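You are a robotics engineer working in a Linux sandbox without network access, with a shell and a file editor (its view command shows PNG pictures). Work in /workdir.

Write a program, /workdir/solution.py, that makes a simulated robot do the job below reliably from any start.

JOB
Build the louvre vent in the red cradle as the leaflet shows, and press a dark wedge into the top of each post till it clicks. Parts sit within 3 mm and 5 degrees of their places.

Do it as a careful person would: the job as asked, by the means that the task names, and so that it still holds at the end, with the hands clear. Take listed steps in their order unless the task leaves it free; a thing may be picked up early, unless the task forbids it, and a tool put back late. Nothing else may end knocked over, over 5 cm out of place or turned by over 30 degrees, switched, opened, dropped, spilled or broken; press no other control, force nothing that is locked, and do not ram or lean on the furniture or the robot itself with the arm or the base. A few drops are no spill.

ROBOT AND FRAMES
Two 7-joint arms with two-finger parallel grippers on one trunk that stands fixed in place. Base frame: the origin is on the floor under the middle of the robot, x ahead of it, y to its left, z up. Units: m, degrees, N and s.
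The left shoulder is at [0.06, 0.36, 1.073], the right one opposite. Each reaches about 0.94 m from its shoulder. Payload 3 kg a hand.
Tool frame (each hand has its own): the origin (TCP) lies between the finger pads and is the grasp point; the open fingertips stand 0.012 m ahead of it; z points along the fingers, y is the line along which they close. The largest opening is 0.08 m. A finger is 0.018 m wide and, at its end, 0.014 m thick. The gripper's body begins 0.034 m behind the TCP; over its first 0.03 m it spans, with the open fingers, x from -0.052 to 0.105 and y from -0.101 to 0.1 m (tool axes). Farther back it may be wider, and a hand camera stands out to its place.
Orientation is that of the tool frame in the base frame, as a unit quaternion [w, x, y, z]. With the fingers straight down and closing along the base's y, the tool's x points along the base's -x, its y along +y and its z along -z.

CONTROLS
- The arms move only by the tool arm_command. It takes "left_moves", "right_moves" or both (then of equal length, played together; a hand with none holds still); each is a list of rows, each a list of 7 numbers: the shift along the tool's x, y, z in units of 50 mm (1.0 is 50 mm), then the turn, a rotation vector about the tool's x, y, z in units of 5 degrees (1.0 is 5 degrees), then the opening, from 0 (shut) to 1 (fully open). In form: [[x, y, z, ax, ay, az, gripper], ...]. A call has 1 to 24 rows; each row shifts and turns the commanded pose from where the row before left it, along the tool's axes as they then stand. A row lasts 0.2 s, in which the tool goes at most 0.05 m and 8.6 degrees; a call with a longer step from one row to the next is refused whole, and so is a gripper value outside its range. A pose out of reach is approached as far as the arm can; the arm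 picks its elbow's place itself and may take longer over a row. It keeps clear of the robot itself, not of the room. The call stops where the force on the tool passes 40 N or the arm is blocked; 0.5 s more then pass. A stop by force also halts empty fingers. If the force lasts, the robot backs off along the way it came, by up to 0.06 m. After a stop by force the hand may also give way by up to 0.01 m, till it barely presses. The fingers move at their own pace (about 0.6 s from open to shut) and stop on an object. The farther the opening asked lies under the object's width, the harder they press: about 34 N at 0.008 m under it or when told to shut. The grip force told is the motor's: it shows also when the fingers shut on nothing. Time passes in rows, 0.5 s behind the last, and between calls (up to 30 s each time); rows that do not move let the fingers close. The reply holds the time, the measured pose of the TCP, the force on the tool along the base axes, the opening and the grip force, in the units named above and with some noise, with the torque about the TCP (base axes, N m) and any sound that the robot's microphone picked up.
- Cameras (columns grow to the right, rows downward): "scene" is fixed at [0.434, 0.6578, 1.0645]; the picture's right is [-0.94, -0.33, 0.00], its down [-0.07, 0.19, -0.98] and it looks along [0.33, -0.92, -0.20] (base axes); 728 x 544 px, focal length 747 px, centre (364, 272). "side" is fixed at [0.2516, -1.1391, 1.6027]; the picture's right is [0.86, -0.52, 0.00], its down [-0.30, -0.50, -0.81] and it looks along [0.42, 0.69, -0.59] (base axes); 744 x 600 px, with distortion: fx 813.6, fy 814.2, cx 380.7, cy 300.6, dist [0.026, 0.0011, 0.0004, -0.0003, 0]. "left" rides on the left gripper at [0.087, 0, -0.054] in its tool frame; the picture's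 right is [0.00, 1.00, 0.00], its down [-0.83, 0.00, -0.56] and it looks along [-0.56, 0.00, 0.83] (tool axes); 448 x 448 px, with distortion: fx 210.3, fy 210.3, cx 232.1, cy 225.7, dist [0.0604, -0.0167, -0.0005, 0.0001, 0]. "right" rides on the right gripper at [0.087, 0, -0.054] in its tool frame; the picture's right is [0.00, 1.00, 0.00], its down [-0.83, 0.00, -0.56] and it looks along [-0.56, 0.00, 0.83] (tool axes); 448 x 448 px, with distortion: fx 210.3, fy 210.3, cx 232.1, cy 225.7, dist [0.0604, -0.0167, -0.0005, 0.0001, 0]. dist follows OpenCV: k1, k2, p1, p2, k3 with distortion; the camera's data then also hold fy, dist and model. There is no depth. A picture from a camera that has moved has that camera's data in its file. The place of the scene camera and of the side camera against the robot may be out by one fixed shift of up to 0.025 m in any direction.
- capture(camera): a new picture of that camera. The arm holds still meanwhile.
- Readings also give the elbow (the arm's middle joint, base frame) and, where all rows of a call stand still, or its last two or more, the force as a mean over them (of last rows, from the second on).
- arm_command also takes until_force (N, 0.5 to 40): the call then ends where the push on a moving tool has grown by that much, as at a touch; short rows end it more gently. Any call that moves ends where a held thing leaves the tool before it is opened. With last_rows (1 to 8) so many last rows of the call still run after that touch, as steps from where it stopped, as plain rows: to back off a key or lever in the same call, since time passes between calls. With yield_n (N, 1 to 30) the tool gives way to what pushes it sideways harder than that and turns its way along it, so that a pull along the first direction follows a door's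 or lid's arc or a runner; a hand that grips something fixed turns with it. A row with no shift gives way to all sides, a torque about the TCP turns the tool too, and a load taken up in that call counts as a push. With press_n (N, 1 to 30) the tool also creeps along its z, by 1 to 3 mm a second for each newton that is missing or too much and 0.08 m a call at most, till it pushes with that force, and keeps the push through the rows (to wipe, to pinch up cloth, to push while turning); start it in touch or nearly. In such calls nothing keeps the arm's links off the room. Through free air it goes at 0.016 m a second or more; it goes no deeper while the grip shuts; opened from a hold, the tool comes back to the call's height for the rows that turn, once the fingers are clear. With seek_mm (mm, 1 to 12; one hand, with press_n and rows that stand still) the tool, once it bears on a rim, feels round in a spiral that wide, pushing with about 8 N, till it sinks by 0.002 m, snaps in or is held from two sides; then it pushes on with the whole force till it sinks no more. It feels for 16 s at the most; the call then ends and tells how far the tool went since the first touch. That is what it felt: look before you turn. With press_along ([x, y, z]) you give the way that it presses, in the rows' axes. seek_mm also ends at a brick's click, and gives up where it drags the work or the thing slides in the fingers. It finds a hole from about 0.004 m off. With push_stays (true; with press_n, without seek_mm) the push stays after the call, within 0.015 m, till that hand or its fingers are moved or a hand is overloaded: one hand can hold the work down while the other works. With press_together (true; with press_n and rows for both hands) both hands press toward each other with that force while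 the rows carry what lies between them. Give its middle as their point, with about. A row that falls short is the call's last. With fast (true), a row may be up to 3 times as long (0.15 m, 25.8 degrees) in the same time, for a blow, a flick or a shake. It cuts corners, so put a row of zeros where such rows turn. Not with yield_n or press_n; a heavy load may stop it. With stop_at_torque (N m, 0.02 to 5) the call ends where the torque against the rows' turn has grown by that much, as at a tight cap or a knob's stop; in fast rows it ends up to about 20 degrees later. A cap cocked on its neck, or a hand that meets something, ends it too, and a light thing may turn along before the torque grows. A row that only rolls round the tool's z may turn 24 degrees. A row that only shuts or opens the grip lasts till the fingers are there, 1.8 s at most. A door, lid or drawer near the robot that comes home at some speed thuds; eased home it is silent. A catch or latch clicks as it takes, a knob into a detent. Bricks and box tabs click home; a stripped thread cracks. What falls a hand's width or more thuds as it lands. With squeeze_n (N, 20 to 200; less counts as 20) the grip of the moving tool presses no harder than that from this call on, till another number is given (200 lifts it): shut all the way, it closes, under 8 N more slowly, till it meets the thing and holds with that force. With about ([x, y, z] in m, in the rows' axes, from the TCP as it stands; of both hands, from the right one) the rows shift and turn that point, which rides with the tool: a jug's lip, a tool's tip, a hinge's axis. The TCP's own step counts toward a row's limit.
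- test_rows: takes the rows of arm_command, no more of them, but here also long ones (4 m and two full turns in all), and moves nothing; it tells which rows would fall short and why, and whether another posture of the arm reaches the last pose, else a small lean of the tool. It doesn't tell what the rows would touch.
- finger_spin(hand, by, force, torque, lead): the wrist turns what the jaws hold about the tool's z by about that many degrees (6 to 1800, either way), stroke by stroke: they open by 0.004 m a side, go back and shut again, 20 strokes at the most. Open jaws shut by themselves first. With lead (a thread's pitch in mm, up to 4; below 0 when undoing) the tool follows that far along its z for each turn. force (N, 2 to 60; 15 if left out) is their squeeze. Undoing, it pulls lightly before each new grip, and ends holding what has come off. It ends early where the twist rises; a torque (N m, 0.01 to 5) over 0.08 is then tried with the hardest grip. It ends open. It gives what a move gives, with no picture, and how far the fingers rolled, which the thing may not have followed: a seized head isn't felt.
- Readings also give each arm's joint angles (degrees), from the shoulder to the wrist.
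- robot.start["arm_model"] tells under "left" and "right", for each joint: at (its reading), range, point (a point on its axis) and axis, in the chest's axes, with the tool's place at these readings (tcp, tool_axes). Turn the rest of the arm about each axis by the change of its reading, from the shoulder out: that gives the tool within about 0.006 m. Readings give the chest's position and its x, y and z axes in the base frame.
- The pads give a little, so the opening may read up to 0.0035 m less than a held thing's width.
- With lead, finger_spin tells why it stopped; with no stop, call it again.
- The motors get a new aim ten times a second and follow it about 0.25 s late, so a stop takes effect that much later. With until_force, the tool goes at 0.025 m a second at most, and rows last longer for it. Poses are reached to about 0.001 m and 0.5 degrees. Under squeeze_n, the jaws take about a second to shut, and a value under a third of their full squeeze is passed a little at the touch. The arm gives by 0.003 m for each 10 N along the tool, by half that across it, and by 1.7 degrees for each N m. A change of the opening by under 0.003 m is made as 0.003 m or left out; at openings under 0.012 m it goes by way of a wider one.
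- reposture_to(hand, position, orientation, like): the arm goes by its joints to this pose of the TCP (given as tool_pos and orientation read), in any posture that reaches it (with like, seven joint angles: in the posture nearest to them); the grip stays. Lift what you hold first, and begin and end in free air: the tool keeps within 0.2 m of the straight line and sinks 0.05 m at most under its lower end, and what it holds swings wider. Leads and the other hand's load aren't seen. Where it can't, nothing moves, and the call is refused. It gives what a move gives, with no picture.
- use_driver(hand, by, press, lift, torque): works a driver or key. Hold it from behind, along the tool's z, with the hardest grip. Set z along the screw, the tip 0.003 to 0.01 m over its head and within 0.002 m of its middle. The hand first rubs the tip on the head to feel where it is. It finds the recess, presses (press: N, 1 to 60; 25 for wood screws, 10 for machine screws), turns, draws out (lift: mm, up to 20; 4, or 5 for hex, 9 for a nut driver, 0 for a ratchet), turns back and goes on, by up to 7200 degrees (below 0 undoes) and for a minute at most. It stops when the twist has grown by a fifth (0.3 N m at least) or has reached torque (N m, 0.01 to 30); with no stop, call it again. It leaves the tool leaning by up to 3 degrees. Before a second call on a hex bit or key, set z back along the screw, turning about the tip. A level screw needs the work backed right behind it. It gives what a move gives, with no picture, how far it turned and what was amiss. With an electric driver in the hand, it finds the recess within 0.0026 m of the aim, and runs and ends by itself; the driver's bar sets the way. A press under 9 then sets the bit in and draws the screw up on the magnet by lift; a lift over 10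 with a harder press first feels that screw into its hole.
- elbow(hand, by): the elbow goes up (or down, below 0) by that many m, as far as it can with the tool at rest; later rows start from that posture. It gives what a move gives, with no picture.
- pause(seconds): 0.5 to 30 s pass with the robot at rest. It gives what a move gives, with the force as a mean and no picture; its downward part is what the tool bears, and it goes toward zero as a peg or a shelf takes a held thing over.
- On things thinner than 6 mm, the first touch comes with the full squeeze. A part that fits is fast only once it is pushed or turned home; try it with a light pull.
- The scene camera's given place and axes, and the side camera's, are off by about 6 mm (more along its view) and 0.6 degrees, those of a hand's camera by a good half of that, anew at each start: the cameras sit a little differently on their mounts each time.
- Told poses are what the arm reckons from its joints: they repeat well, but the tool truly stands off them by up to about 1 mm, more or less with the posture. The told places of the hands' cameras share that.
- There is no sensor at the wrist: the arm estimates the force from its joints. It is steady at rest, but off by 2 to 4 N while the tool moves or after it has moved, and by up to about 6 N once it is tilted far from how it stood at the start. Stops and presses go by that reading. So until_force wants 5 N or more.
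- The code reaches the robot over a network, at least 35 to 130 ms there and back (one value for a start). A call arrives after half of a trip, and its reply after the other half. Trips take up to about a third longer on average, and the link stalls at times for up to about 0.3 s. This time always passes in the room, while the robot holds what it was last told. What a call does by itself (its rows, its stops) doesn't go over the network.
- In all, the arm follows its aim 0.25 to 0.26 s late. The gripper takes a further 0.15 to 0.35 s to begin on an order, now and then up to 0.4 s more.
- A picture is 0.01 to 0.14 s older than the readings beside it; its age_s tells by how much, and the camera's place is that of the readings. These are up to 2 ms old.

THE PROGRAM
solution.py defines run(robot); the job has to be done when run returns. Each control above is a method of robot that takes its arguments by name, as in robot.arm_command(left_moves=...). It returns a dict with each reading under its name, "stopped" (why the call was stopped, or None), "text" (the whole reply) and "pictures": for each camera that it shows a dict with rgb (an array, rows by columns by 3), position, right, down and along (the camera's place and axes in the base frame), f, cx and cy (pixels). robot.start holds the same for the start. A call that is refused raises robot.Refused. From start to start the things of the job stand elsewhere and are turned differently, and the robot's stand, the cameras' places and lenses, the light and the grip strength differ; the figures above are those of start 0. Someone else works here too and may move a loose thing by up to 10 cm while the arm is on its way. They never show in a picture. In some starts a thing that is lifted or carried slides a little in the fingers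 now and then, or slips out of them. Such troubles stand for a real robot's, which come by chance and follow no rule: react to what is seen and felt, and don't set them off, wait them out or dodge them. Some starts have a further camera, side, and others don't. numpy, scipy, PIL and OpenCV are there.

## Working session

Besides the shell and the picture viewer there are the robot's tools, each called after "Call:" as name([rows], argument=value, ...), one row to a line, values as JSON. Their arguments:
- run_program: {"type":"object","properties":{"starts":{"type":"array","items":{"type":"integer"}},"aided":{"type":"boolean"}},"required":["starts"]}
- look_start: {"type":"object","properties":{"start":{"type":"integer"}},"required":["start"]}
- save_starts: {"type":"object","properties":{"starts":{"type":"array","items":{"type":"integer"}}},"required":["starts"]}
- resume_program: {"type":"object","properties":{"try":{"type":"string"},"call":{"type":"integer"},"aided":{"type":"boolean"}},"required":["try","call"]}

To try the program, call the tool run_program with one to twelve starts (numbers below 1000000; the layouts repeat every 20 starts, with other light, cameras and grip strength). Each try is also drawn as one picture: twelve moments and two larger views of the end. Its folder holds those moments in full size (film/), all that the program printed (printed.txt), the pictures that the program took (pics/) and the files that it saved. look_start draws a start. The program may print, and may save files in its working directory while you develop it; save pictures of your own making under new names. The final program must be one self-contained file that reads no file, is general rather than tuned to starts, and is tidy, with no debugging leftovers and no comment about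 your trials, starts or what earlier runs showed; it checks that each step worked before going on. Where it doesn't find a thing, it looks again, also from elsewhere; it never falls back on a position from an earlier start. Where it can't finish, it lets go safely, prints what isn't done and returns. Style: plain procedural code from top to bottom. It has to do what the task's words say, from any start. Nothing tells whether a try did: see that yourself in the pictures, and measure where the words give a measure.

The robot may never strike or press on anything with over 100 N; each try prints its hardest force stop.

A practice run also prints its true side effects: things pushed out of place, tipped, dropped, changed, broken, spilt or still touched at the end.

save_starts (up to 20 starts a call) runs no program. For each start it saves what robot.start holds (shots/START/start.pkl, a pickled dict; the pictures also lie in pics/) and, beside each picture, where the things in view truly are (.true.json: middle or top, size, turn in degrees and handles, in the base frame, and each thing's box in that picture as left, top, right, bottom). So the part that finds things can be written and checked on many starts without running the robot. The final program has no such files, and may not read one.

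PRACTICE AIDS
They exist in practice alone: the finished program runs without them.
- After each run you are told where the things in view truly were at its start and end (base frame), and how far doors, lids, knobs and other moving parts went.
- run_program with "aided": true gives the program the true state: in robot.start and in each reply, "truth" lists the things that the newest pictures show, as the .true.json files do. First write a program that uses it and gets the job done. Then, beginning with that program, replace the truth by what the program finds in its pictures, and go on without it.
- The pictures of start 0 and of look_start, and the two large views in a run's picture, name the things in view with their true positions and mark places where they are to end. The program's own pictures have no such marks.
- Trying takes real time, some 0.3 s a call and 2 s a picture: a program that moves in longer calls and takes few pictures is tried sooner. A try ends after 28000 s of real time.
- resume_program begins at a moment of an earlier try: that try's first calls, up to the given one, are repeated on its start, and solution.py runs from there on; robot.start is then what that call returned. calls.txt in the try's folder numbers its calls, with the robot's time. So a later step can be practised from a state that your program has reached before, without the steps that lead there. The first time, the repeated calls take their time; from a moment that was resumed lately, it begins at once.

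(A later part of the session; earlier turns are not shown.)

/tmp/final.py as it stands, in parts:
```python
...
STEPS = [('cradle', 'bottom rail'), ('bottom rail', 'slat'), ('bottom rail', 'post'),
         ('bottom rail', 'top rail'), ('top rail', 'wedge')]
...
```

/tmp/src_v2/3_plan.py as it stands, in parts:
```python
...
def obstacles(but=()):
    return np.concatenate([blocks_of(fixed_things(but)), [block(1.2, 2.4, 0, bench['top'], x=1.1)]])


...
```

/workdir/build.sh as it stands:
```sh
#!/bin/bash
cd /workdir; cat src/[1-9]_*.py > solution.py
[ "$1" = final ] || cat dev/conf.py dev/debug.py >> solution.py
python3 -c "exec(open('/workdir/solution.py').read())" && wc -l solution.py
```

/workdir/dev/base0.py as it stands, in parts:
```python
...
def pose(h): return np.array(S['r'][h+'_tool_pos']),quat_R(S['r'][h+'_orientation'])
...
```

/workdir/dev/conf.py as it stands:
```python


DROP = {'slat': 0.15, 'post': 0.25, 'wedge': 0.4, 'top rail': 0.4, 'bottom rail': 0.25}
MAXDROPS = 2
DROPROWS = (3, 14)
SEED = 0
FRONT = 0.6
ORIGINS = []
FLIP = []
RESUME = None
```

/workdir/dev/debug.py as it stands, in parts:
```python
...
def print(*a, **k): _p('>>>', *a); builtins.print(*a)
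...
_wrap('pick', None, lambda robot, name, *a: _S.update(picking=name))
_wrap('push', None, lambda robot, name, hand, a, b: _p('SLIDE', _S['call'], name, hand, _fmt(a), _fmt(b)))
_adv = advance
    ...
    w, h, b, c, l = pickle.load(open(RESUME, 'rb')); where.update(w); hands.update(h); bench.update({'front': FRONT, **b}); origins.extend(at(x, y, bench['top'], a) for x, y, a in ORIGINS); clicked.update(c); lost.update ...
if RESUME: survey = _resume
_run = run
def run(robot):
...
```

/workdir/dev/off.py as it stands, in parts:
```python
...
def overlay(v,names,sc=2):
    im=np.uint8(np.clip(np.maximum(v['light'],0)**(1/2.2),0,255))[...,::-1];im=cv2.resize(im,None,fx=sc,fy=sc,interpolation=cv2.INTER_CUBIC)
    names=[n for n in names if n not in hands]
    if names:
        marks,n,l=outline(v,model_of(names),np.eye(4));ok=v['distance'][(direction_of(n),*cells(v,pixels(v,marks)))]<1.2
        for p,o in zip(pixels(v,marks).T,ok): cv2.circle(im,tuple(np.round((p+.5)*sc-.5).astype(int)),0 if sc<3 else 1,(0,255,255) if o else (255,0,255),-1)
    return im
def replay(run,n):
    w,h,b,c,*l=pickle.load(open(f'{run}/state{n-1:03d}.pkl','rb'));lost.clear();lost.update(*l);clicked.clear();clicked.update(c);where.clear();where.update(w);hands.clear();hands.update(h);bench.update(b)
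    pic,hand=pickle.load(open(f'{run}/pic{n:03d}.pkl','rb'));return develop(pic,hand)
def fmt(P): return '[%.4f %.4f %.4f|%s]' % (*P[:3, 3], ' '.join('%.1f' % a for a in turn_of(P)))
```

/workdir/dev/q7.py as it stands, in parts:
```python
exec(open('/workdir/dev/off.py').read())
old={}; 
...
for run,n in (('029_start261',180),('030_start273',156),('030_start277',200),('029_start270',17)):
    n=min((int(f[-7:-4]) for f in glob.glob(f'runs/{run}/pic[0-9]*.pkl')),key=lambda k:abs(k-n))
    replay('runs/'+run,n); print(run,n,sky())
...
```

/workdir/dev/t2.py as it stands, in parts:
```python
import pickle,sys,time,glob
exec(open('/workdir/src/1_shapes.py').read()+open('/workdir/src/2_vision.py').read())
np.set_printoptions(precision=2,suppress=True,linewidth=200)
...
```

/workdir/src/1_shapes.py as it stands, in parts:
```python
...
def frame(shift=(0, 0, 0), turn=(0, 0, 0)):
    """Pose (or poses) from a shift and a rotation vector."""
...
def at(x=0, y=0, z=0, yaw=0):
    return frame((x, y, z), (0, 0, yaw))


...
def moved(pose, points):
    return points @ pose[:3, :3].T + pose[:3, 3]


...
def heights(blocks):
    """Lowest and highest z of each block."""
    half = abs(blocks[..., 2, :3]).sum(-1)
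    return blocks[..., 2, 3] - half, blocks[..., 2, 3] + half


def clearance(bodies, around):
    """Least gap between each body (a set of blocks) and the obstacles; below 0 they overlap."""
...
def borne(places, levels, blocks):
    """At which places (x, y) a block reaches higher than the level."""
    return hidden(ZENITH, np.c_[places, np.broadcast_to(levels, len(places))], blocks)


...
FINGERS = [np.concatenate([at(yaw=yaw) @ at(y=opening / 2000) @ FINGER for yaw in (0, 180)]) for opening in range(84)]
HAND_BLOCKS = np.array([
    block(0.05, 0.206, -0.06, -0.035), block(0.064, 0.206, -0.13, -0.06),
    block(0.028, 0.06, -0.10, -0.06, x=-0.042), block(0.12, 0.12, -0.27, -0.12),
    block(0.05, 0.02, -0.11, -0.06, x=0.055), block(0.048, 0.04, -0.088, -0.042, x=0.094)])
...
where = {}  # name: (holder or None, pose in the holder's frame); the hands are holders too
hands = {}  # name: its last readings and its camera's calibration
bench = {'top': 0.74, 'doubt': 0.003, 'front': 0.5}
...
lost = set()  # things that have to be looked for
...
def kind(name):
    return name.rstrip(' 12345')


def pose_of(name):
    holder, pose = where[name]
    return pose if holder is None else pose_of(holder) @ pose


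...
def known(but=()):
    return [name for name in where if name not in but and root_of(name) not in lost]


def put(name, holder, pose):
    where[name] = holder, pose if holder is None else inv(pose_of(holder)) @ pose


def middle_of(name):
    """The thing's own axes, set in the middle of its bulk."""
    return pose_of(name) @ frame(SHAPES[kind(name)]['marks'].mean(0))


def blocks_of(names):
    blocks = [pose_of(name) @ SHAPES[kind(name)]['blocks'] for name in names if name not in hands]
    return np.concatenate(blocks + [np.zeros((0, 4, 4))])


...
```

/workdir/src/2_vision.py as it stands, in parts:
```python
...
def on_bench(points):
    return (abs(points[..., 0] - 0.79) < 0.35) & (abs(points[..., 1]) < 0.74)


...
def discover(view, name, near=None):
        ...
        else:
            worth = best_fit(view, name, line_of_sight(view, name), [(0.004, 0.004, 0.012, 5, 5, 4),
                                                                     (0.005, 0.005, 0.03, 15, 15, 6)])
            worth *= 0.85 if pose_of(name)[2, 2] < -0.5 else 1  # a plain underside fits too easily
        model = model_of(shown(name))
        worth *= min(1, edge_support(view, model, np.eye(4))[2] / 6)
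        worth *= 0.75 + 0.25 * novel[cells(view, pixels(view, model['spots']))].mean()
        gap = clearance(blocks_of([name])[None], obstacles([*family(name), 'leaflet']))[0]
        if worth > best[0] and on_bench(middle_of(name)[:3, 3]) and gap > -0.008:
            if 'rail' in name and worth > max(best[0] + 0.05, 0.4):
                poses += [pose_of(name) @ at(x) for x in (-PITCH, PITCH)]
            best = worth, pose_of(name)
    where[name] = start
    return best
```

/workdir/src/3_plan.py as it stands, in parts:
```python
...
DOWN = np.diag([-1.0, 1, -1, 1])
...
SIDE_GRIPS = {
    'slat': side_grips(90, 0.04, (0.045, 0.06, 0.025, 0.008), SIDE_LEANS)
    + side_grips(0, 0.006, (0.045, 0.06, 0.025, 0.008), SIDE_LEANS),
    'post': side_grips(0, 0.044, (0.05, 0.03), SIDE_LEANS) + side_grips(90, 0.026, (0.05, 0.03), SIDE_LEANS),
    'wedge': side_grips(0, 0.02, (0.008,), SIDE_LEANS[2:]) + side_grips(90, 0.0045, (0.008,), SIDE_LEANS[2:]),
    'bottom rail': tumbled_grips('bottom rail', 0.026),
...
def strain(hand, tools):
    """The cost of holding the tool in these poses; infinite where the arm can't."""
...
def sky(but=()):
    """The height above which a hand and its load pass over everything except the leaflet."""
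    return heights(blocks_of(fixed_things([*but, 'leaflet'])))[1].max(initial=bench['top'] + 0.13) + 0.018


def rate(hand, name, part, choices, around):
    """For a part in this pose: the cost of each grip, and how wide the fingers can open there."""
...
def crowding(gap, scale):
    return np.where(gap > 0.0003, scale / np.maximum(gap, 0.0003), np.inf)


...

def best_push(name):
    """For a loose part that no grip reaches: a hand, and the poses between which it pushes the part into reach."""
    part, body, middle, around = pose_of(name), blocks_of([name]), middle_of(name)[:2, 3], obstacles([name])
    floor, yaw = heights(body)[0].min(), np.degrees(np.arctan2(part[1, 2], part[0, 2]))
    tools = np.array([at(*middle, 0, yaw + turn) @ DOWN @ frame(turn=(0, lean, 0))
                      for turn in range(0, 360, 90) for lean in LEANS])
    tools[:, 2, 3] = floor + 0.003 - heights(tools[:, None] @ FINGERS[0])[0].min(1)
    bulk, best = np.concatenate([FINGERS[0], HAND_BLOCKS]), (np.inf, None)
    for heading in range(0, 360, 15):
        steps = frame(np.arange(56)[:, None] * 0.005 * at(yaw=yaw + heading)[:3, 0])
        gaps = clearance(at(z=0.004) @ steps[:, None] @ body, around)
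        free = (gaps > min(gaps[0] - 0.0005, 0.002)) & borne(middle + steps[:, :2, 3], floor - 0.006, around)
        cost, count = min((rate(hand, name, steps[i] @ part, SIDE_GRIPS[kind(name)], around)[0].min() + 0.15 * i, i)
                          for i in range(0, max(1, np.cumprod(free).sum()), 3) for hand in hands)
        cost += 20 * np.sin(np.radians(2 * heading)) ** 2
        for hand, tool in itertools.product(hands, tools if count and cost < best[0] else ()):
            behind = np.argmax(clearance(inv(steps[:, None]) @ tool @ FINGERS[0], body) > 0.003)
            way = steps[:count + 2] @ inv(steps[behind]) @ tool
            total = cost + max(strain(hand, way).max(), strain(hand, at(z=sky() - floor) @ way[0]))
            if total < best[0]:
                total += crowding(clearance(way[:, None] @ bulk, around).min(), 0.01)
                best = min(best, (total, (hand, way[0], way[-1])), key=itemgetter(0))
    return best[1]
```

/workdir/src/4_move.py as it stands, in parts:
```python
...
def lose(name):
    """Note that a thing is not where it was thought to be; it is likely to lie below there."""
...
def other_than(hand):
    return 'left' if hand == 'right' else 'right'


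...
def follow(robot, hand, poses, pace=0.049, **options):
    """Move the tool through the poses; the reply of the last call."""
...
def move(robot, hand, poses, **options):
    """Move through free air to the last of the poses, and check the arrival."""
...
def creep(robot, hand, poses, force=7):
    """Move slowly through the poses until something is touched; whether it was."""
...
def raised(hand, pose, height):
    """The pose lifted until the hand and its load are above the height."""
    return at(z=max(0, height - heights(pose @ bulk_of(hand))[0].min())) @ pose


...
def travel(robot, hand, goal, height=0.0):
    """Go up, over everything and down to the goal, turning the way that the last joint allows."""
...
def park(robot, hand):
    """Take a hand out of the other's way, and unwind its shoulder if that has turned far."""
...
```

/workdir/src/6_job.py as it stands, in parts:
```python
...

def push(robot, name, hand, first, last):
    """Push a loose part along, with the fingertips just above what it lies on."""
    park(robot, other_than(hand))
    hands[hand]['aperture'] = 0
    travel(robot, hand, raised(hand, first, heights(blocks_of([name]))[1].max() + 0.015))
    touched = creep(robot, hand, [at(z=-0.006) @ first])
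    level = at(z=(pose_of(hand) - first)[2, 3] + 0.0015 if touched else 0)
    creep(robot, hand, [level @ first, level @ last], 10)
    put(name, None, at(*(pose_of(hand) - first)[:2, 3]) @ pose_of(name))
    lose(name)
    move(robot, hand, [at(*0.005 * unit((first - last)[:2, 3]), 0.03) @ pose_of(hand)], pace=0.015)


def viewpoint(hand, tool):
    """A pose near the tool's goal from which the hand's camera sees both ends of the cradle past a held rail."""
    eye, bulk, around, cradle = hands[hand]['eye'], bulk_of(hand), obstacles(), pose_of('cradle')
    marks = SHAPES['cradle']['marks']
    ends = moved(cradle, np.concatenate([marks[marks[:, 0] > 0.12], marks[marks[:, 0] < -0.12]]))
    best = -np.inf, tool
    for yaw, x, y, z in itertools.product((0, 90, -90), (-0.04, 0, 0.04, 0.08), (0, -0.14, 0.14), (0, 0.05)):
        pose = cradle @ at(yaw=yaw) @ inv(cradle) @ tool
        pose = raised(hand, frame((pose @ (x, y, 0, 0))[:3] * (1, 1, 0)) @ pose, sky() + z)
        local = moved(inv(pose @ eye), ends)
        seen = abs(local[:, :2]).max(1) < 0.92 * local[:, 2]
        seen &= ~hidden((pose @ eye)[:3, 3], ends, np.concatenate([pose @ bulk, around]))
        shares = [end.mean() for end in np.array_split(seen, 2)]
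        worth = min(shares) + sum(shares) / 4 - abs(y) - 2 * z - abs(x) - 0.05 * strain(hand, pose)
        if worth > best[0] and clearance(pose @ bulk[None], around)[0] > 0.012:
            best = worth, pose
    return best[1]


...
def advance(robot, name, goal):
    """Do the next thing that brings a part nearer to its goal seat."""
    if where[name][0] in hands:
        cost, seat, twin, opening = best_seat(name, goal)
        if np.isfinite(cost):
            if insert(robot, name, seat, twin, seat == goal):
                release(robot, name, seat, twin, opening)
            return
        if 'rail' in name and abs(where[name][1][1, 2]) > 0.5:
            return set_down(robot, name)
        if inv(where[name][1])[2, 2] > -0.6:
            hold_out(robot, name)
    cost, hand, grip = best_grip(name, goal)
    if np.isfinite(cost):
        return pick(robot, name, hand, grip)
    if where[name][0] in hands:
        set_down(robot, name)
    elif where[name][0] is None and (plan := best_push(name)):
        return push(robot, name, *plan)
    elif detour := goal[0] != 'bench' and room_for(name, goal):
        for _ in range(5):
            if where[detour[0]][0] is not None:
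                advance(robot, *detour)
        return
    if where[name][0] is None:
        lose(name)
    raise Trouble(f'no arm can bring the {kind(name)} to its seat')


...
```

```bash
cd /workdir; python3 - <<'E'
p='src/3_plan.py'; s=open(p).read()
a=s.index('def best_push')
s=s[:a]+'''def touches(name):
    """The easiest ways to set shut fingertips on top of a part: their cost, the hand and the tool's pose."""
    body, around, options = blocks_of([name])[0], obstacles([name]), []
    stances = np.array([at(yaw=yaw) @ DOWN @ frame(turn=(0, lean, 0)) @ at(0.009 * np.sign(lean), 0, -0.012)
                        for yaw in range(0, 360, 30) for lean in (0, -20, 20, -36, 36, -48, 48, 60)])
    for share in (0, 0.4, -0.4, 0.8, -0.8):
        point = body[:3, 3] + share * body[:3, norm(body[:3, :3], axis=0).argmax()]
        tools = at(z=1 / abs(inv(body)[:3, 2]).max()) @ frame(point) @ stances
        cost = crowding(clearance(tools[:, None] @ FINGERS[0], around), 0.002) + 3 * share ** 2 + 3 + 3 * tools[:, 2, 2]
        cost += crowding(clearance(tools[:, None] @ HAND_BLOCKS, around) - 0.002, 0.01)
        for hand in hands:
            total = cost + np.maximum(strain(hand, tools), strain(hand, at(z=sky() - point[2]) @ tools))
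            options += [(total[i], hand, tools[i]) for i in np.argsort(total)[:4] if np.isfinite(total[i])]
    return options


def best_drag(name):
    """For a loose part that no grip reaches: a hand, and the poses between which it drags the part toward reach."""
    part, body, middle, around = pose_of(name), blocks_of([name]), middle_of(name)[:3, 3], obstacles([name])
    floor, bulk = heights(body)[0].min(), np.concatenate([FINGERS[0], HAND_BLOCKS])
    starts, best = touches(name), (np.inf, None)

    def awkwardness(step):
        remote = 60 + 200 * min(norm((moved(step, middle) - state['shoulder'])[:2]) for state in hands.values())
        return min(remote, *(rate(hand, name, step @ part, SIDE_GRIPS[kind(name)], around)[0].min() for hand in hands))

    bar = awkwardness(np.eye(4)) - 4
    for heading in range(0, 360, 10):
        steps = frame(np.arange(56)[:, None] * 0.005 * at(yaw=heading)[:3, 0])
        gaps = clearance(at(z=0.003) @ steps[:, None] @ body, around)
        climb = np.maximum(min(gaps[0], 0) - gaps, 0)  # a leaning part can slide a little way up what it leans on
        free = (np.diff(climb, prepend=0) < 0.002) & (climb < 0.015)
        free &= borne(middle[:2] + steps[:, :2, 3], floor - 0.006, around)
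        steps[:, 2, 3] = climb
        cost, count = min((awkwardness(steps[i]) + 0.15 * i + 1000 * climb[:i + 1].max(), i)
                          for i in range(0, max(1, np.cumprod(free).sum()), 3))
        for effort, hand, tool in starts if count and cost < bar else ():
            way = steps[:count + 3] @ tool
            if cost + effort < best[0]:
                total = cost + effort + strain(hand, way[-1])
                total += crowding(clearance(way[:, None] @ bulk, around).min(), 0.002)
                best = min(best, (total, (hand, way[0], way[-1])), key=itemgetter(0))
    return best[1]
'''
open(p,'w').write(s)
p='src/6_job.py'; s=open(p).read()
a=s.index('def push('); b=s.index('def viewpoint')
s=s[:a]+'''def drag(robot, name, hand, first, last):
    """Press the fingertips on a loose part and draw it along."""
    park(robot, other_than(hand))
    hands[hand]['aperture'] = 0
    travel(robot, hand, raised(hand, first, heights(blocks_of([name]))[1].max() + 0.015))
    creep(robot, hand, [at(z=-0.01) @ first], 6)
    shift, down = at(*(last - first)[:2, 3]), (-first[2, :3]).tolist()
    follow(robot, hand, [shift @ pose_of(hand)], pace=0.006, press_n=7, press_along=down)
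    put(name, None, shift @ pose_of(name))
    lose(name)
    move(robot, hand, [at(z=0.03) @ pose_of(hand)], pace=0.015)


'''+s[b:]
s=s.replace("best_push(name)","best_drag(name)").replace("return push(robot","return drag(robot")
open(p,'w').write(s)
E
sed -i "s/_wrap('push'/_wrap('drag'/" dev/debug.py; awk 'length>120' src/*
cat > dev/q8.py <<'E'
exec(open('/workdir/dev/off.py').read())
for run,n in (('032_start303',-1),('032_start306',-1),('032_start306',131),('032_start317',110)):
    ns=sorted(int(f[-7:-4]) for f in glob.glob(f'runs/{run}/pic[0-9]*.pkl')); n=ns[-1] if n<0 else min(ns,key=lambda k:abs(k-n))
    replay('runs/'+run,n); lost.clear()
    for name in where:
        if kind(name)=='slat' and where[name][0] is None:
            t=time.time(); T=touches(name); p=best_drag(name)
            print(run,n,name,np.round(middle_of(name)[:3,3],3),len(T),np.round(min([a[0] for a in T],default=99),1),p and (p[0],fmt(p[1]),np.round(p[1][:3,2],2),np.round((p[2]-p[1])[:3,3],3)),'%.1fs'%(time.time()-t))
E
python3 dev/q8.py; grep -n -E "^FIND|no arm" runs/032_start303/log.txt | sed -n 5,10p; grep -n -E "^FIND|no arm" runs/032_start306/log.txt | sed -n 5,9p; sed -n '108,114p' runs/032_start303/calls.txt | cut -c1-80
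```

```text
032_start303 245 slat 4 [0.87 0.2  0.75] 20 1.0 None 0.6s
032_start306 216 slat 5 [0.87 0.06 0.74] 0 99 None 1.5s
032_start306 131 slat 3 [0.8  0.07 0.75] 11 1.7 ('left', '[0.7554 0.0697 0.7617|127.3 127.3 0.0]', array([ 0.,  0., -1.]), array([0.02, 0.01, 0.  ])) 1.5s
032_start306 131 slat 5 [0.87 0.06 0.74] 0 99 None 1.3s
032_start317 110 slat 1 [ 0.65 -0.06  0.75] 40 0.7 None 3.2s
032_start317 110 slat 5 [ 0.65 -0.07  0.74] 0 99 None 3.4s
51:FIND 9 post 1
333:FIND 173 slat 4
344:>>> no arm can bring the slat to its seat
345:FIND 179 slat 4
382:>>> no arm can bring the slat to its seat
383:FIND 195 slat 4
136:FIND 55 slat 5
245:FIND 115 slat 3
262:FIND 123 slat 3
275:>>> no arm can bring the slat to its seat
276:FIND 129 slat 3
108 241.0 s arm_command
109 241.0 s capture
110 243.9 s arm_command
111 261.9 s arm_command
112 261.9 s capture
113 263.5 s arm_command
114 264.4 s arm_command
```

```bash
cd /workdir; cat > dev/q9.py <<'E'
exec(open('/workdir/dev/off.py').read())
for run,n,name in (('032_start303',177,'slat 4'),('032_start303',181,'slat 4'),('032_start306',131,'slat 3')):
    ns=sorted(int(f[-7:-4]) for f in glob.glob(f'runs/{run}/pic[0-9]*.pkl')); n=min((k for k in ns if k>n))
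    v=replay('runs/'+run,n); lost.clear(); cv2.imwrite(f'/tmp/{run}_{n}.jpg',overlay(v,list(where)))
    part, body, middle, around = pose_of(name), blocks_of([name]), middle_of(name)[:3, 3], obstacles([name]); floor=heights(body)[0].min()
    print(run,n,fmt(part),np.round(part[:3,2],2),floor)
    for heading in range(0,360,20):
        steps = frame(np.arange(56)[:, None] * 0.005 * at(yaw=heading)[:3, 0])
        gaps = clearance(at(z=0.003) @ steps[:, None] @ body, around); climb = np.maximum(min(gaps[0], 0) - gaps, 0)
        free = (np.diff(climb, prepend=0) < 0.002) & (climb < 0.015); b=borne(middle[:2] + steps[:, :2, 3], floor - 0.006, around); steps[:,2,3]=climb
        k=np.cumprod(free&b).sum()
        print(heading,k,np.cumprod(b).sum(),np.round(gaps[:4]*1e3,1),[round(float(min(rate(h,name,steps[i]@part,SIDE_GRIPS['slat'],around)[0].min() for h in hands)),1) for i in range(0,k,3)][:10])
E
python3 dev/q9.py 2>&1 | awk 'NR<=19 || NR>38'; ls /tmp/032_*
```

```text
032_start303 181 [0.8955 0.2551 0.7504|77.5 -12.3 -45.8] [-0.57 -0.78  0.24] 0.7415636898943491
0 56 56 [4.9 5.  5.  5. ] [inf, inf, inf, inf, inf, inf, inf, inf, inf, inf]
20 56 56 [4.9 5.  5.  5. ] [inf, inf, inf, inf, inf, inf, inf, inf, inf, inf]
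40 56 56 [4.9 5.  5.  5. ] [inf, inf, inf, inf, inf, inf, inf, inf, inf, inf]
60 56 56 [4.9 5.  5.  5. ] [inf, inf, inf, inf, inf, inf, inf, inf, inf, inf]
80 56 56 [4.9 5.  5.  5. ] [inf, inf, inf, inf, inf, inf, inf, inf, inf, inf]
100 22 56 [4.9 4.5 4.2 3.9] [inf, inf, inf, inf, inf, 6.8, 6.3, 6.0]
120 10 56 [4.9 3.9 2.9 2. ] [inf, inf, inf, 7.0]
140 10 56 [4.9 3.4 1.9 0.4] [inf, inf, inf, 6.4]
160 11 56 [ 4.9  3.   1.2 -0.6] [inf, inf, 7.4, 6.9]
180 11 52 [ 4.9  2.9  1.  -1. ] [inf, inf, inf, 7.4]
200 11 56 [ 4.9  3.   1.2 -0.6] [inf, inf, inf, 7.7]
220 14 56 [4.9 3.4 1.9 0.4] [inf, inf, inf, inf, inf]
240 21 56 [4.9 3.9 2.9 2. ] [inf, inf, inf, inf, inf, inf, inf]
260 56 56 [4.9 4.5 4.2 3.9] [inf, inf, inf, inf, inf, inf, inf, inf, inf, inf]
280 56 56 [4.9 5.  5.  5. ] [inf, inf, inf, inf, inf, inf, inf, inf, inf, inf]
300 38 56 [4.9 5.  5.  5. ] [inf, inf, inf, inf, inf, inf, inf, inf, inf, inf]
320 36 56 [4.9 5.  5.  5. ] [inf, inf, inf, inf, inf, inf, inf, inf, inf, inf]
340 56 56 [4.9 5.  5.  5. ] [inf, inf, inf, inf, inf, inf, inf, inf, inf, inf]
032_start306 133 [0.8553 0.0598 0.7490|66.5 -76.1 -70.4] [-0.99  0.09 -0.04] 0.7405745165506559
0 21 56 [2.7 2.5 2.3 2.1] [inf, inf, inf, inf, inf, inf, inf]
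20 23 56 [2.7 2.6 2.5 0.7] [inf, 8.5, 2.3, 1.9, 2.3, 4.9, 5.1, 5.5]
40 3 56 [ 2.7  2.7 -0.5 -3.8] [inf]
60 2 56 [ 2.7  1.8 -2.6 -7. ] [inf]
80 2 56 [ 2.7  1.2 -3.7 -8.7] [inf]
100 2 56 [ 2.7  1.2 -3.7 -8.6] [inf]
120 2 56 [ 2.7  1.9 -2.4 -6.7] [inf]
140 3 56 [ 2.7  3.  -0.1 -3.3] [inf]
160 14 53 [2.7 3.  2.9 1.3] [inf, inf, 5.2, inf, inf]
180 50 50 [2.7 2.9 3.1 3.3] [inf, inf, inf, inf, inf, inf, inf, inf, inf, 6.2]
200 53 53 [2.7 2.8 2.9 3. ] [inf, inf, inf, inf, inf, inf, inf, inf, inf, inf]
220 11 56 [2.7 2.7 2.7 2.7] [inf, inf, inf, inf]
240 7 56 [2.7 2.6 2.5 2.4] [inf, inf, inf]
260 6 56 [2.7 2.5 2.3 2.2] [inf, inf]
280 6 56 [2.7 2.5 2.2 2. ] [inf, inf]
300 6 56 [2.7 2.4 2.1 1.9] [inf, inf]
320 8 56 [2.7 2.4 2.1 1.8] [inf, inf, inf]
340 56 56 [2.7 2.5 2.2 1.9] [inf, inf, inf, inf, inf, inf, inf, inf, inf, inf]
/tmp/032_start303_181.jpg
/tmp/032_start303_183.jpg
/tmp/032_start306_133.jpg
```

```bash
cd /workdir; python3 - <<'E'
p='src/3_plan.py'; s=open(p).read()
a=s.index("        free = (np.diff(climb"); 
s=s[:a]+'''        free = (np.diff(climb, prepend=0) < 0.002) & (climb < 0.02)
        free &= borne(middle[:2] + steps[:, :2, 3], floor - 0.006, around)
        steps[:, 2, 3] = climb
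        ends = [awkwardness(step) for step in steps[:np.cumprod(free).sum():3]]
        cost, count = min(((max(pair) + 0.3 * i + 500 * climb[:3 * i + 3].max(), 3 * i + 3)
                           for i, pair in enumerate(zip(ends, ends[1:]))), default=(np.inf, 0))
        for effort, hand, tool in starts if cost < bar else ():
            if cost + effort < best[0]:
                way = steps[:count] @ tool
                total = cost + effort + strain(hand, way[-1])
                total += crowding(clearance(way[:, None] @ bulk, around).min(), 0.002)
                best = min(best, (total, (hand, way[0], way[-1])), key=itemgetter(0))
    return best[1]
'''
s=s.replace("    bar = awkwardness(np.eye(4)) - 4\n","    bar = awkwardness(np.eye(4))\n")
open(p,'w').write(s)
E
sed -i "s/(('032_start303',-1),/(('032_start303',-1),('032_start303',181),('032_start303',183),('032_start303',197),('032_start306',133),/" dev/q8.py; python3 dev/q8.py; grep -n -E "^ *(17[2-6]|12[2-4]) " runs/032_start303/calls.txt | cut -c1-60 | tail -5;  grep -E "^ *(11[3-9]) " runs/032_start306/calls.txt | cut -c1-60; sed -n 326,336p runs/032_start303/log.txt | cut -c1-100; ls runs/032_start303/state1[67]*
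```

```text
032_start303 245 slat 4 [0.87 0.2  0.75] 20 1.0 ('left', '[0.8725 0.2021 0.7726|-157.4 -42.2 -51.2]', array([ 0.51,  0.29, -0.81]), array([-0.2 ,  0.17,  0.  ])) 1.0s
032_start303 181 slat 4 [0.86 0.21 0.76] 19 0.8 ('left', '[0.8678 0.2099 0.7813|41.5 155.1 -7.3]', array([ 0.3 , -0.17, -0.94]), array([-0.01,  0.08,  0.01])) 0.7s
032_start303 183 slat 4 [0.86 0.21 0.76] 19 0.8 ('left', '[0.8678 0.2099 0.7813|41.5 155.1 -7.3]', array([ 0.3 , -0.17, -0.94]), array([-0.01,  0.08,  0.01])) 0.7s
032_start303 197 slat 4 [0.86 0.21 0.76] 19 0.8 ('left', '[0.8805 0.2305 0.7757|-166.5 -44.6 -29.4]', array([ 0.3 ,  0.17, -0.94]), array([-0.03,  0.03,  0.01])) 0.8s
032_start306 133 slat 3 [0.8  0.07 0.75] 11 2.0 ('left', '[0.8044 0.0628 0.7640|166.5 -44.6 29.4]', array([ 0.3 , -0.17, -0.94]), array([0.04, 0.01, 0.01])) 1.5s
032_start306 133 slat 5 [0.87 0.06 0.74] 0 99 None 1.4s
032_start306 216 slat 5 [0.87 0.06 0.74] 0 99 None 1.4s
032_start306 131 slat 3 [0.8  0.07 0.75] 11 1.7 ('left', '[0.7554 0.0697 0.7617|127.3 127.3 0.0]', array([ 0.,  0., -1.]), array([0.03, 0.  , 0.  ])) 1.4s
032_start306 131 slat 5 [0.87 0.06 0.74] 0 99 None 1.0s
032_start317 110 slat 1 [ 0.65 -0.06  0.75] 40 0.7 ('left', '[0.6470 -0.0636 0.7640|0.0 180.0 0.0]', array([ 0.,  0., -1.]), array([-0.02,  0.01,  0.  ])) 2.8s
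032_start317 110 slat 5 [ 0.65 -0.07  0.74] 0 99 None 2.9s
172:172 369.3 s arm_command
173:173 370.2 s elbow
174:174 371.0 s elbow
175:175 372.7 s arm_command
176:176 372.7 s capture
113 242.3 s arm_command
114 245.7 s arm_command
115 247.1 s arm_command
116 248.4 s elbow
117 249.2 s elbow
118 252.2 s arm_command
119 252.3 s capture
     discover rack left 0.00 [0.7719 0.1256 0.7398|0.1 -0.1 -90.0]
     fit slat 4      0.86 (e0.89 c0.99 L328) d [-0.  -0.  -0.1] mm [ 0.2 -0.1  0. ] deg
    follow 168 left err [-0.5  0.8 -0.9] [-0.2  0.3 -0.3] F [1.8 1.3 1.8] o 0.0619 
    fingers left 0 -> 0.04 24.1 [ 1.3 -0.1  0.1]
INSERT 170 t=365 slat 4 ('bottom rail', 4)
>>> TESTDROP ['slat 4'] [0.7997, 0.1702, 1.0022]
>>> the slat has slipped out of the fingers
FIND 173 slat 4
    travel 174 left [0.74  0.17  0.958] q [23.9, 34.6, -10.4, 86.2, 6.5, 59.8, 12.1] est [ 0.625 59.
   look 175 left t=373 faint 19
     fit rack        0.88 (e0.88 c0.90 L1869) d [ 0.3 -0.4  0.3] mm [ 0.1 -0.   0. ] deg
runs/032_start303/state160.pkl
runs/032_start303/state163.pkl
runs/032_start303/state165.pkl
runs/032_start303/state174.pkl
runs/032_start303/state176.pkl
```

```bash
cd /workdir; python3 - <<'E'
p='src/3_plan.py'; s=open(p).read()
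s=s.replace('''        free &= borne(middle[:2] + steps[:, :2, 3], floor - 0.006, around)
''','''        free &= borne(middle[:2] + steps[:, :2, 3], floor - 0.006, around)
        free &= steps[:, 0, 3] >= min(0, bench['front'] + 0.04 - middle[0])
''')
open(p,'w').write(s)
E
sed -i "s/^DROP = .*/DROP = {}/; s#^RESUME = .*#RESUME = '/workdir/runs/032_start303/state174.pkl'#" dev/conf.py
cat >> dev/conf.py <<'E'
STOP_AFTER = 'slat'
E
python3 - <<'E'
p='/workdir/dev/debug.py'; s=open(p).read()
s=s.replace("if RESUME: survey = _resume","if RESUME: survey = _resume\nif STOP_AFTER: del STEPS[[p for h, p in STEPS].index(STOP_AFTER) + 1:]")
open(p,'w').write(s)
E
./build.sh
```

```text
1754 solution.py
```

Call:
resume_program(try="032_start303", call=174)

```text
start 303: the program ran to its end; ended at 451 s after 41 calls; force stops 0; side effects: none; picture: runs/033_start303/film.png
truly, at the start (base frame, m): red vent cradle middle [0.789, -0.163, 0.755], turned -28.0 degrees; dark bottom rail middle [0.814, -0.498, 0.762], turned -8.0 degrees; light top rail middle [0.802, -0.581, 0.759], turned -8.0 degrees; pale slat middle [0.81, 0.213, 0.804], turned -45.0 degrees; pale slat middle [0.81, 0.169, 0.804], turned -45.0 degrees; pale slat middle [0.81, 0.125, 0.804], turned -45.0 degrees; pale slat middle [0.81, 0.081, 0.804], turned -45.0 degrees; pale slat middle [0.81, 0.037, 0.804], turned -45.0 degrees; tenoned post middle [0.826, 0.33, 0.762], turned -92.0 degrees; tenoned post middle [0.73, 0.035, 0.812], turned -90.0 degrees; dark wedge middle [0.73, 0.15, 0.773], turned -90.0 degrees; dark wedge middle [0.73, 0.1, 0.773], turned -90.0 degrees; slat rack middle [0.77, 0.125, 0.754], turned -90.0 degrees; orange work shirt middle [0.773,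 0.481, 0.75], its own corners (two of the hem, then the upper outer ends) [[0.93, 0.526, 0.749], [0.931, 0.436, 0.749], [0.828, 0.383, 0.749], [0.828, 0.581, 0.75]], the middle of its top edge [0.956, 0.481, 0.742], 29% lying open
truly, at the end (base frame, m): red vent cradle middle [0.789, -0.163, 0.755], turned -28.0 degrees; dark bottom rail middle [0.789, -0.163, 0.773], turned -28.0 degrees; light top rail middle [0.802, -0.581, 0.759], turned -8.0 degrees; pale slat middle [0.789, -0.163, 0.825], turned 17.0 degrees; pale slat middle [0.849, -0.195, 0.825], turned -163.0 degrees; pale slat middle [0.759, -0.148, 0.825], turned -163.0 degrees; pale slat middle [0.729, -0.131, 0.825], turned -163.0 degrees; pale slat middle [0.819, -0.179, 0.825], turned -163.0 degrees; tenoned post middle [0.824, 0.331, 0.762], turned -95.0 degrees; tenoned post middle [0.731, 0.037, 0.812], turned -89.0 degrees; dark wedge middle [0.729, 0.152, 0.773], turned -89.0 degrees; dark wedge middle [0.73, 0.102, 0.773], turned -89.0 degrees
truly, parts that move: brown spares carton back bottom flap turns from 90 (shut) to 0 (open) degrees: 0 at the start, 0 to 0 on the way, 0 at the end
The vent is built.
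```

```bash
cd /workdir; grep -E "PICK|INSERT|SETDOWN|SLIDE|>>>|confirm|follow|fit rack" runs/033_start303/log.txt | cut -c1-185 | head -24; sed -i "s#^RESUME = .*#RESUME = '/workdir/runs/032_start306/state116.pkl'#" dev/conf.py; ls runs/032_start306/state11[5-9].pkl; ./build.sh
```

```text
     fit rack        0.89 (e0.89 c0.87 L1863) d [ 0.3 -0.2  0.4] mm [ 0.1 -0.   0. ] deg
     fit rack        0.86 (e0.87 c0.90 L1330) d [-0.3  0.6 -0.4] mm [0.  0.1 0.1] deg
     confirm 0.92 [0.8974 0.2556 0.7486|78.5 -12.4 -44.2]
SLIDE 4 slat 4 left [0.8702 0.2097 0.7785|41.5 155.1 -7.3] [0.8554 0.2934 0.7884|41.5 155.1 -7.3]
    follow 5 left err [ 1.5  1.6 -1.6] [0.1 0.1 0.6] F [-0.4  0.7  1.9] o 0.0 
    follow 6 left err [ 1.4  0.6 12.4] [0.1 0.1 0.1] F [0.6 1.6 2.2] o 0.0 TOUCH
    follow 7 left err [-0.5 -1.  -3.9] [0. 0. 0.] F [-0.9  0.2  3. ] o 0.0 
     fit rack        0.88 (e0.89 c0.93 L1170) d [-2.1 -1.   0. ] mm [0.  0.  0.8] deg
     fit rack        0.83 (e0.84 c0.85 L1105) d [ 0.4  0.2 -0.1] mm [0. 0. 0.] deg
     confirm 0.91 [0.8377 0.2304 0.7732|34.4 126.4 94.1]
PICK 12 t=398 slat 4 left w40 lean -120 x0 z16 [0.8377 0.2304 0.7732|34.4 126.4 94.1]
    follow 18 left err [0.4 0.  0.7] [-0.2  0.2  0.2] F [0.3 1.4 2.6] o 0.0617 
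PICK 23 t=418 slat 4 right w40 lean 0 x0 z104 [0.6292 0.0011 1.0336|0.1 -0.0 15.0]
    follow 27 right err [ 0.4  0.7 -0.4] [-0.1 -0.1 -0. ] F [-0.3  1.2 -0.1] o 0.0619 
INSERT 30 t=430 slat 4 ('bottom rail', 4)
    follow 36 right err [-0.  -0.8  3.4] [-0.1  0.1  0.1] F [-0.3  0.5  0.6] o 0.0394 TOUCH
>>> The vent is built.
runs/032_start306/state116.pkl
runs/032_start306/state118.pkl
1754 solution.py
```

Call:
resume_program(try="032_start306", call=117)

```text
start 306: the program ran to its end; ended at 484 s after 100 calls; force stops 0; side effects: none; picture: runs/034_start306/film.png
truly, at the start (base frame, m): red vent cradle middle [0.75, -0.058, 0.755], turned -173.0 degrees; dark bottom rail middle [0.721, -0.321, 0.762], turned 13.0 degrees; light top rail middle [0.769, -0.448, 0.759], turned -8.0 degrees; pale slat middle [0.781, 0.302, 0.804], turned -46.0 degrees; pale slat middle [0.78, 0.258, 0.804], turned -46.0 degrees; pale slat middle [0.78, 0.214, 0.804], turned -46.0 degrees; pale slat middle [0.779, 0.17, 0.804], turned -46.0 degrees; pale slat middle [0.778, 0.126, 0.804], turned -46.0 degrees; tenoned post middle [0.701, 0.306, 0.812], turned -91.0 degrees; tenoned post middle [0.698, 0.126, 0.812], turned -91.0 degrees; dark wedge middle [0.7, 0.241, 0.773], turned -91.0 degrees; dark wedge middle [0.699, 0.191, 0.773], turned -91.0 degrees; slat rack middle [0.74, 0.215, 0.754], turned -91.0 degrees; orange work shirt middle [0.723, 0.58, 0.751], its own corners (two of the hem, then the upper outer ends) [[0.881, 0.625, 0.748], [0.881, 0.533, 0.75], [0.778, 0.48, 0.75], [0.778, 0.68, 0.75]], the middle of its top edge [0.906, 0.58, 0.742], 29% lying open
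truly, at the end (base frame, m): 
truly, parts that move: brown spares carton right bottom flap turns from 90 (shut) to 0 (open) degrees: -0 at the start, -0 to -0 on the way, -0 at the end; brown spares carton left bottom flap turns from 90 (shut) to 0 (open) degrees: 0 at the start, 0 to 0 on the way, 0 at the end; brown spares carton front bottom flap turns from 90 (shut) to 0 (open) degrees: 0 at the start, 0 to 0 on the way, 0 at the end
no arm can bring the slat to its seat
The vent is built.
```

```bash
cd /workdir; grep -E "PICK|INSERT|SETDOWN|SLIDE|>>>|confirm|follow|END slat" runs/034_start306/log.txt | cut -c1-185 | head -44
```

```text
     confirm 0.91 [0.8517 0.0503 0.7517|70.8 -75.7 -71.9]
SLIDE 4 slat 3 left [0.7752 0.0573 0.7610|127.3 127.3 0.0] [0.7536 0.0698 0.7610|127.3 127.3 0.0]
    follow 6 left err [ 1.2  0.1 11. ] [-0.  -0.2  0.2] F [0.6 0.6 0.5] o 0.0 TOUCH
    follow 8 left err [-2.1  1.9 -4.6] [0.3 0.5 0. ] F [ 0.4  0.7 -1.3] o 0.0 
     confirm 0.92 [0.8327 0.0610 0.7512|69.0 -76.2 -71.6]
SLIDE 13 slat 3 left [0.7562 0.0685 0.7615|127.3 127.3 0.0] [0.7797 0.0771 0.7653|127.3 127.3 0.0]
    follow 15 left err [ 0.6  0.4 10.2] [ 0.2 -0.   0.2] F [2.2 1.5 2.5] o 0.0 TOUCH
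    follow 17 left err [-1.1  1.  -4. ] [-0.  0. -0.] F [ 1.2  1.6 -0.8] o 0.0 
     confirm 0.88 [0.8544 0.0718 0.7519|70.9 -73.7 -68.1]
PICK 21 t=302 slat 3 left w40 lean -75 x0 z29 [0.8544 0.0718 0.7519|70.9 -73.7 -68.1]
    follow 27 left err [0.6 0.2 3.8] [-0.  -0.5 -0. ] F [0.4 2.  4.6] o 0.0618 
    follow 29 left err [-0.9  1.3 -3.6] [ 0.1  0.1 -0. ] F [ 1.9  1.1 -1. ] o 0.0389 
PICK 32 t=324 slat 3 right w40 lean 0 x0 z104 [0.6294 -0.0000 1.0003|0.2 0.2 15.4]
    follow 33 right err [-0.8 -1.8 -0.5] [-0.1  0.3 -0.1] F [ 0.4 -0.7  1.3] o 0.0616 
    follow 36 right err [-0.3  0.2  0.1] [-0.2 -0.2 -0.2] F [-0.7 -0.3  1.1] o 0.0616 
INSERT 39 t=337 slat 3 ('bottom rail', 1)
    follow 46 right err [ 0.1 -0.6 16.6] [-0.2 -0.1  0.4] F [ 1.9 -1.1  2.1] o 0.0392 TOUCH
    follow 50 right err [ 0.9  0.8 -3.3] [ 0.4 -0.2  1. ] F [-0.1 -1.4  1.1] o 0.0625 
>>> no arm can bring the slat to its seat
     confirm 0.84 [0.8182 0.0571 0.7414|58.4 83.8 83.5]
SLIDE 59 slat 5 left [0.8530 0.0662 0.7588|166.5 -44.6 29.4] [0.8530 0.1062 0.7588|166.5 -44.6 29.4]
    follow 62 left err [ 0.3  0.9 11.3] [ 0.2 -0.1  0.4] F [ 0.8  0.4 -0.7] o 0.0 TOUCH
    follow 64 left err [-1.   0.8 -4.1] [ 0. -0. -0.] F [ 1.3  2.1 -0.3] o 0.0 
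     confirm 0.85 [0.9238 0.1271 0.7419|77.0 -55.0 -54.9]
PICK 69 t=422 slat 5 left w40 lean -105 x0 z21 [0.8199 0.0911 0.7422|59.1 83.3 82.8]
    follow 75 left err [-0.1 -0.5  5.8] [-0.1 -0.1 -0.1] F [0.3 2.3 1.9] o 0.062 TOUCH
    follow 80 left err [0.7 0.1 2.1] [ 0.1 -0.  -0.5] F [ 0.3  3.9 -1.9] o 0.0387 
PICK 81 t=444 slat 5 right w40 lean 0 x0 z104 [0.6304 0.0005 1.0021|0.6 0.0 29.6]
    follow 85 right err [ 0.4  0.7 -0.1] [0.2 0.1 0.1] F [-0.8  0.2  2.9] o 0.0625 
    follow 88 left err [-1.9 -0.9 -2.8] [-0.2 -0.   0.6] F [ 0.3  4.3 -0.7] o 0.0596 
INSERT 88 t=456 slat 5 ('bottom rail', 0)
    follow 95 right err [ 0.4 -0.5  3.4] [-0.   0.2  0.1] F [-0.3 -1.   2.6] o 0.0392 TOUCH
>>> The vent is built.
  END slat 1 bottom rail [0.8178 -0.0498 0.8233|-0.2 -0.0 -127.5]
  END slat 2 bottom rail [0.7839 -0.0541 0.8240|-0.2 -0.0 52.5]
  END slat 3 bottom rail [0.7166 -0.0631 0.8242|-0.1 -0.0 -127.5]
  END slat 4 bottom rail [0.7505 -0.0586 0.8239|-0.0 0.2 52.5]
  END slat 5 bottom rail [0.6829 -0.0677 0.8240|-0.1 0.1 -127.4]
```

```bash
cd /workdir; python3 - <<'E'
p='src/2_vision.py'; s=open(p).read()
old="""        if worth > best[0] and on_bench(middle_of(name)[:3, 3]) and gap > -0.008:
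"""
new="""        taken = any(norm((middle_of(other) - middle_of(name))[:3, 3]) < 0.015
                    for other in known([name]) if kind(other) == kind(name))
        if worth > best[0] and on_bench(middle_of(name)[:3, 3]) and gap > -0.008 and not taken:
"""
assert old in s
open(p,'w').write(s.replace(old,new))
E
sed -i "s/^DROP = .*/DROP = {'slat': 0.5}/; s#^RESUME = .*#RESUME = None#" dev/conf.py; ./build.sh
```

```text
1756 solution.py
```

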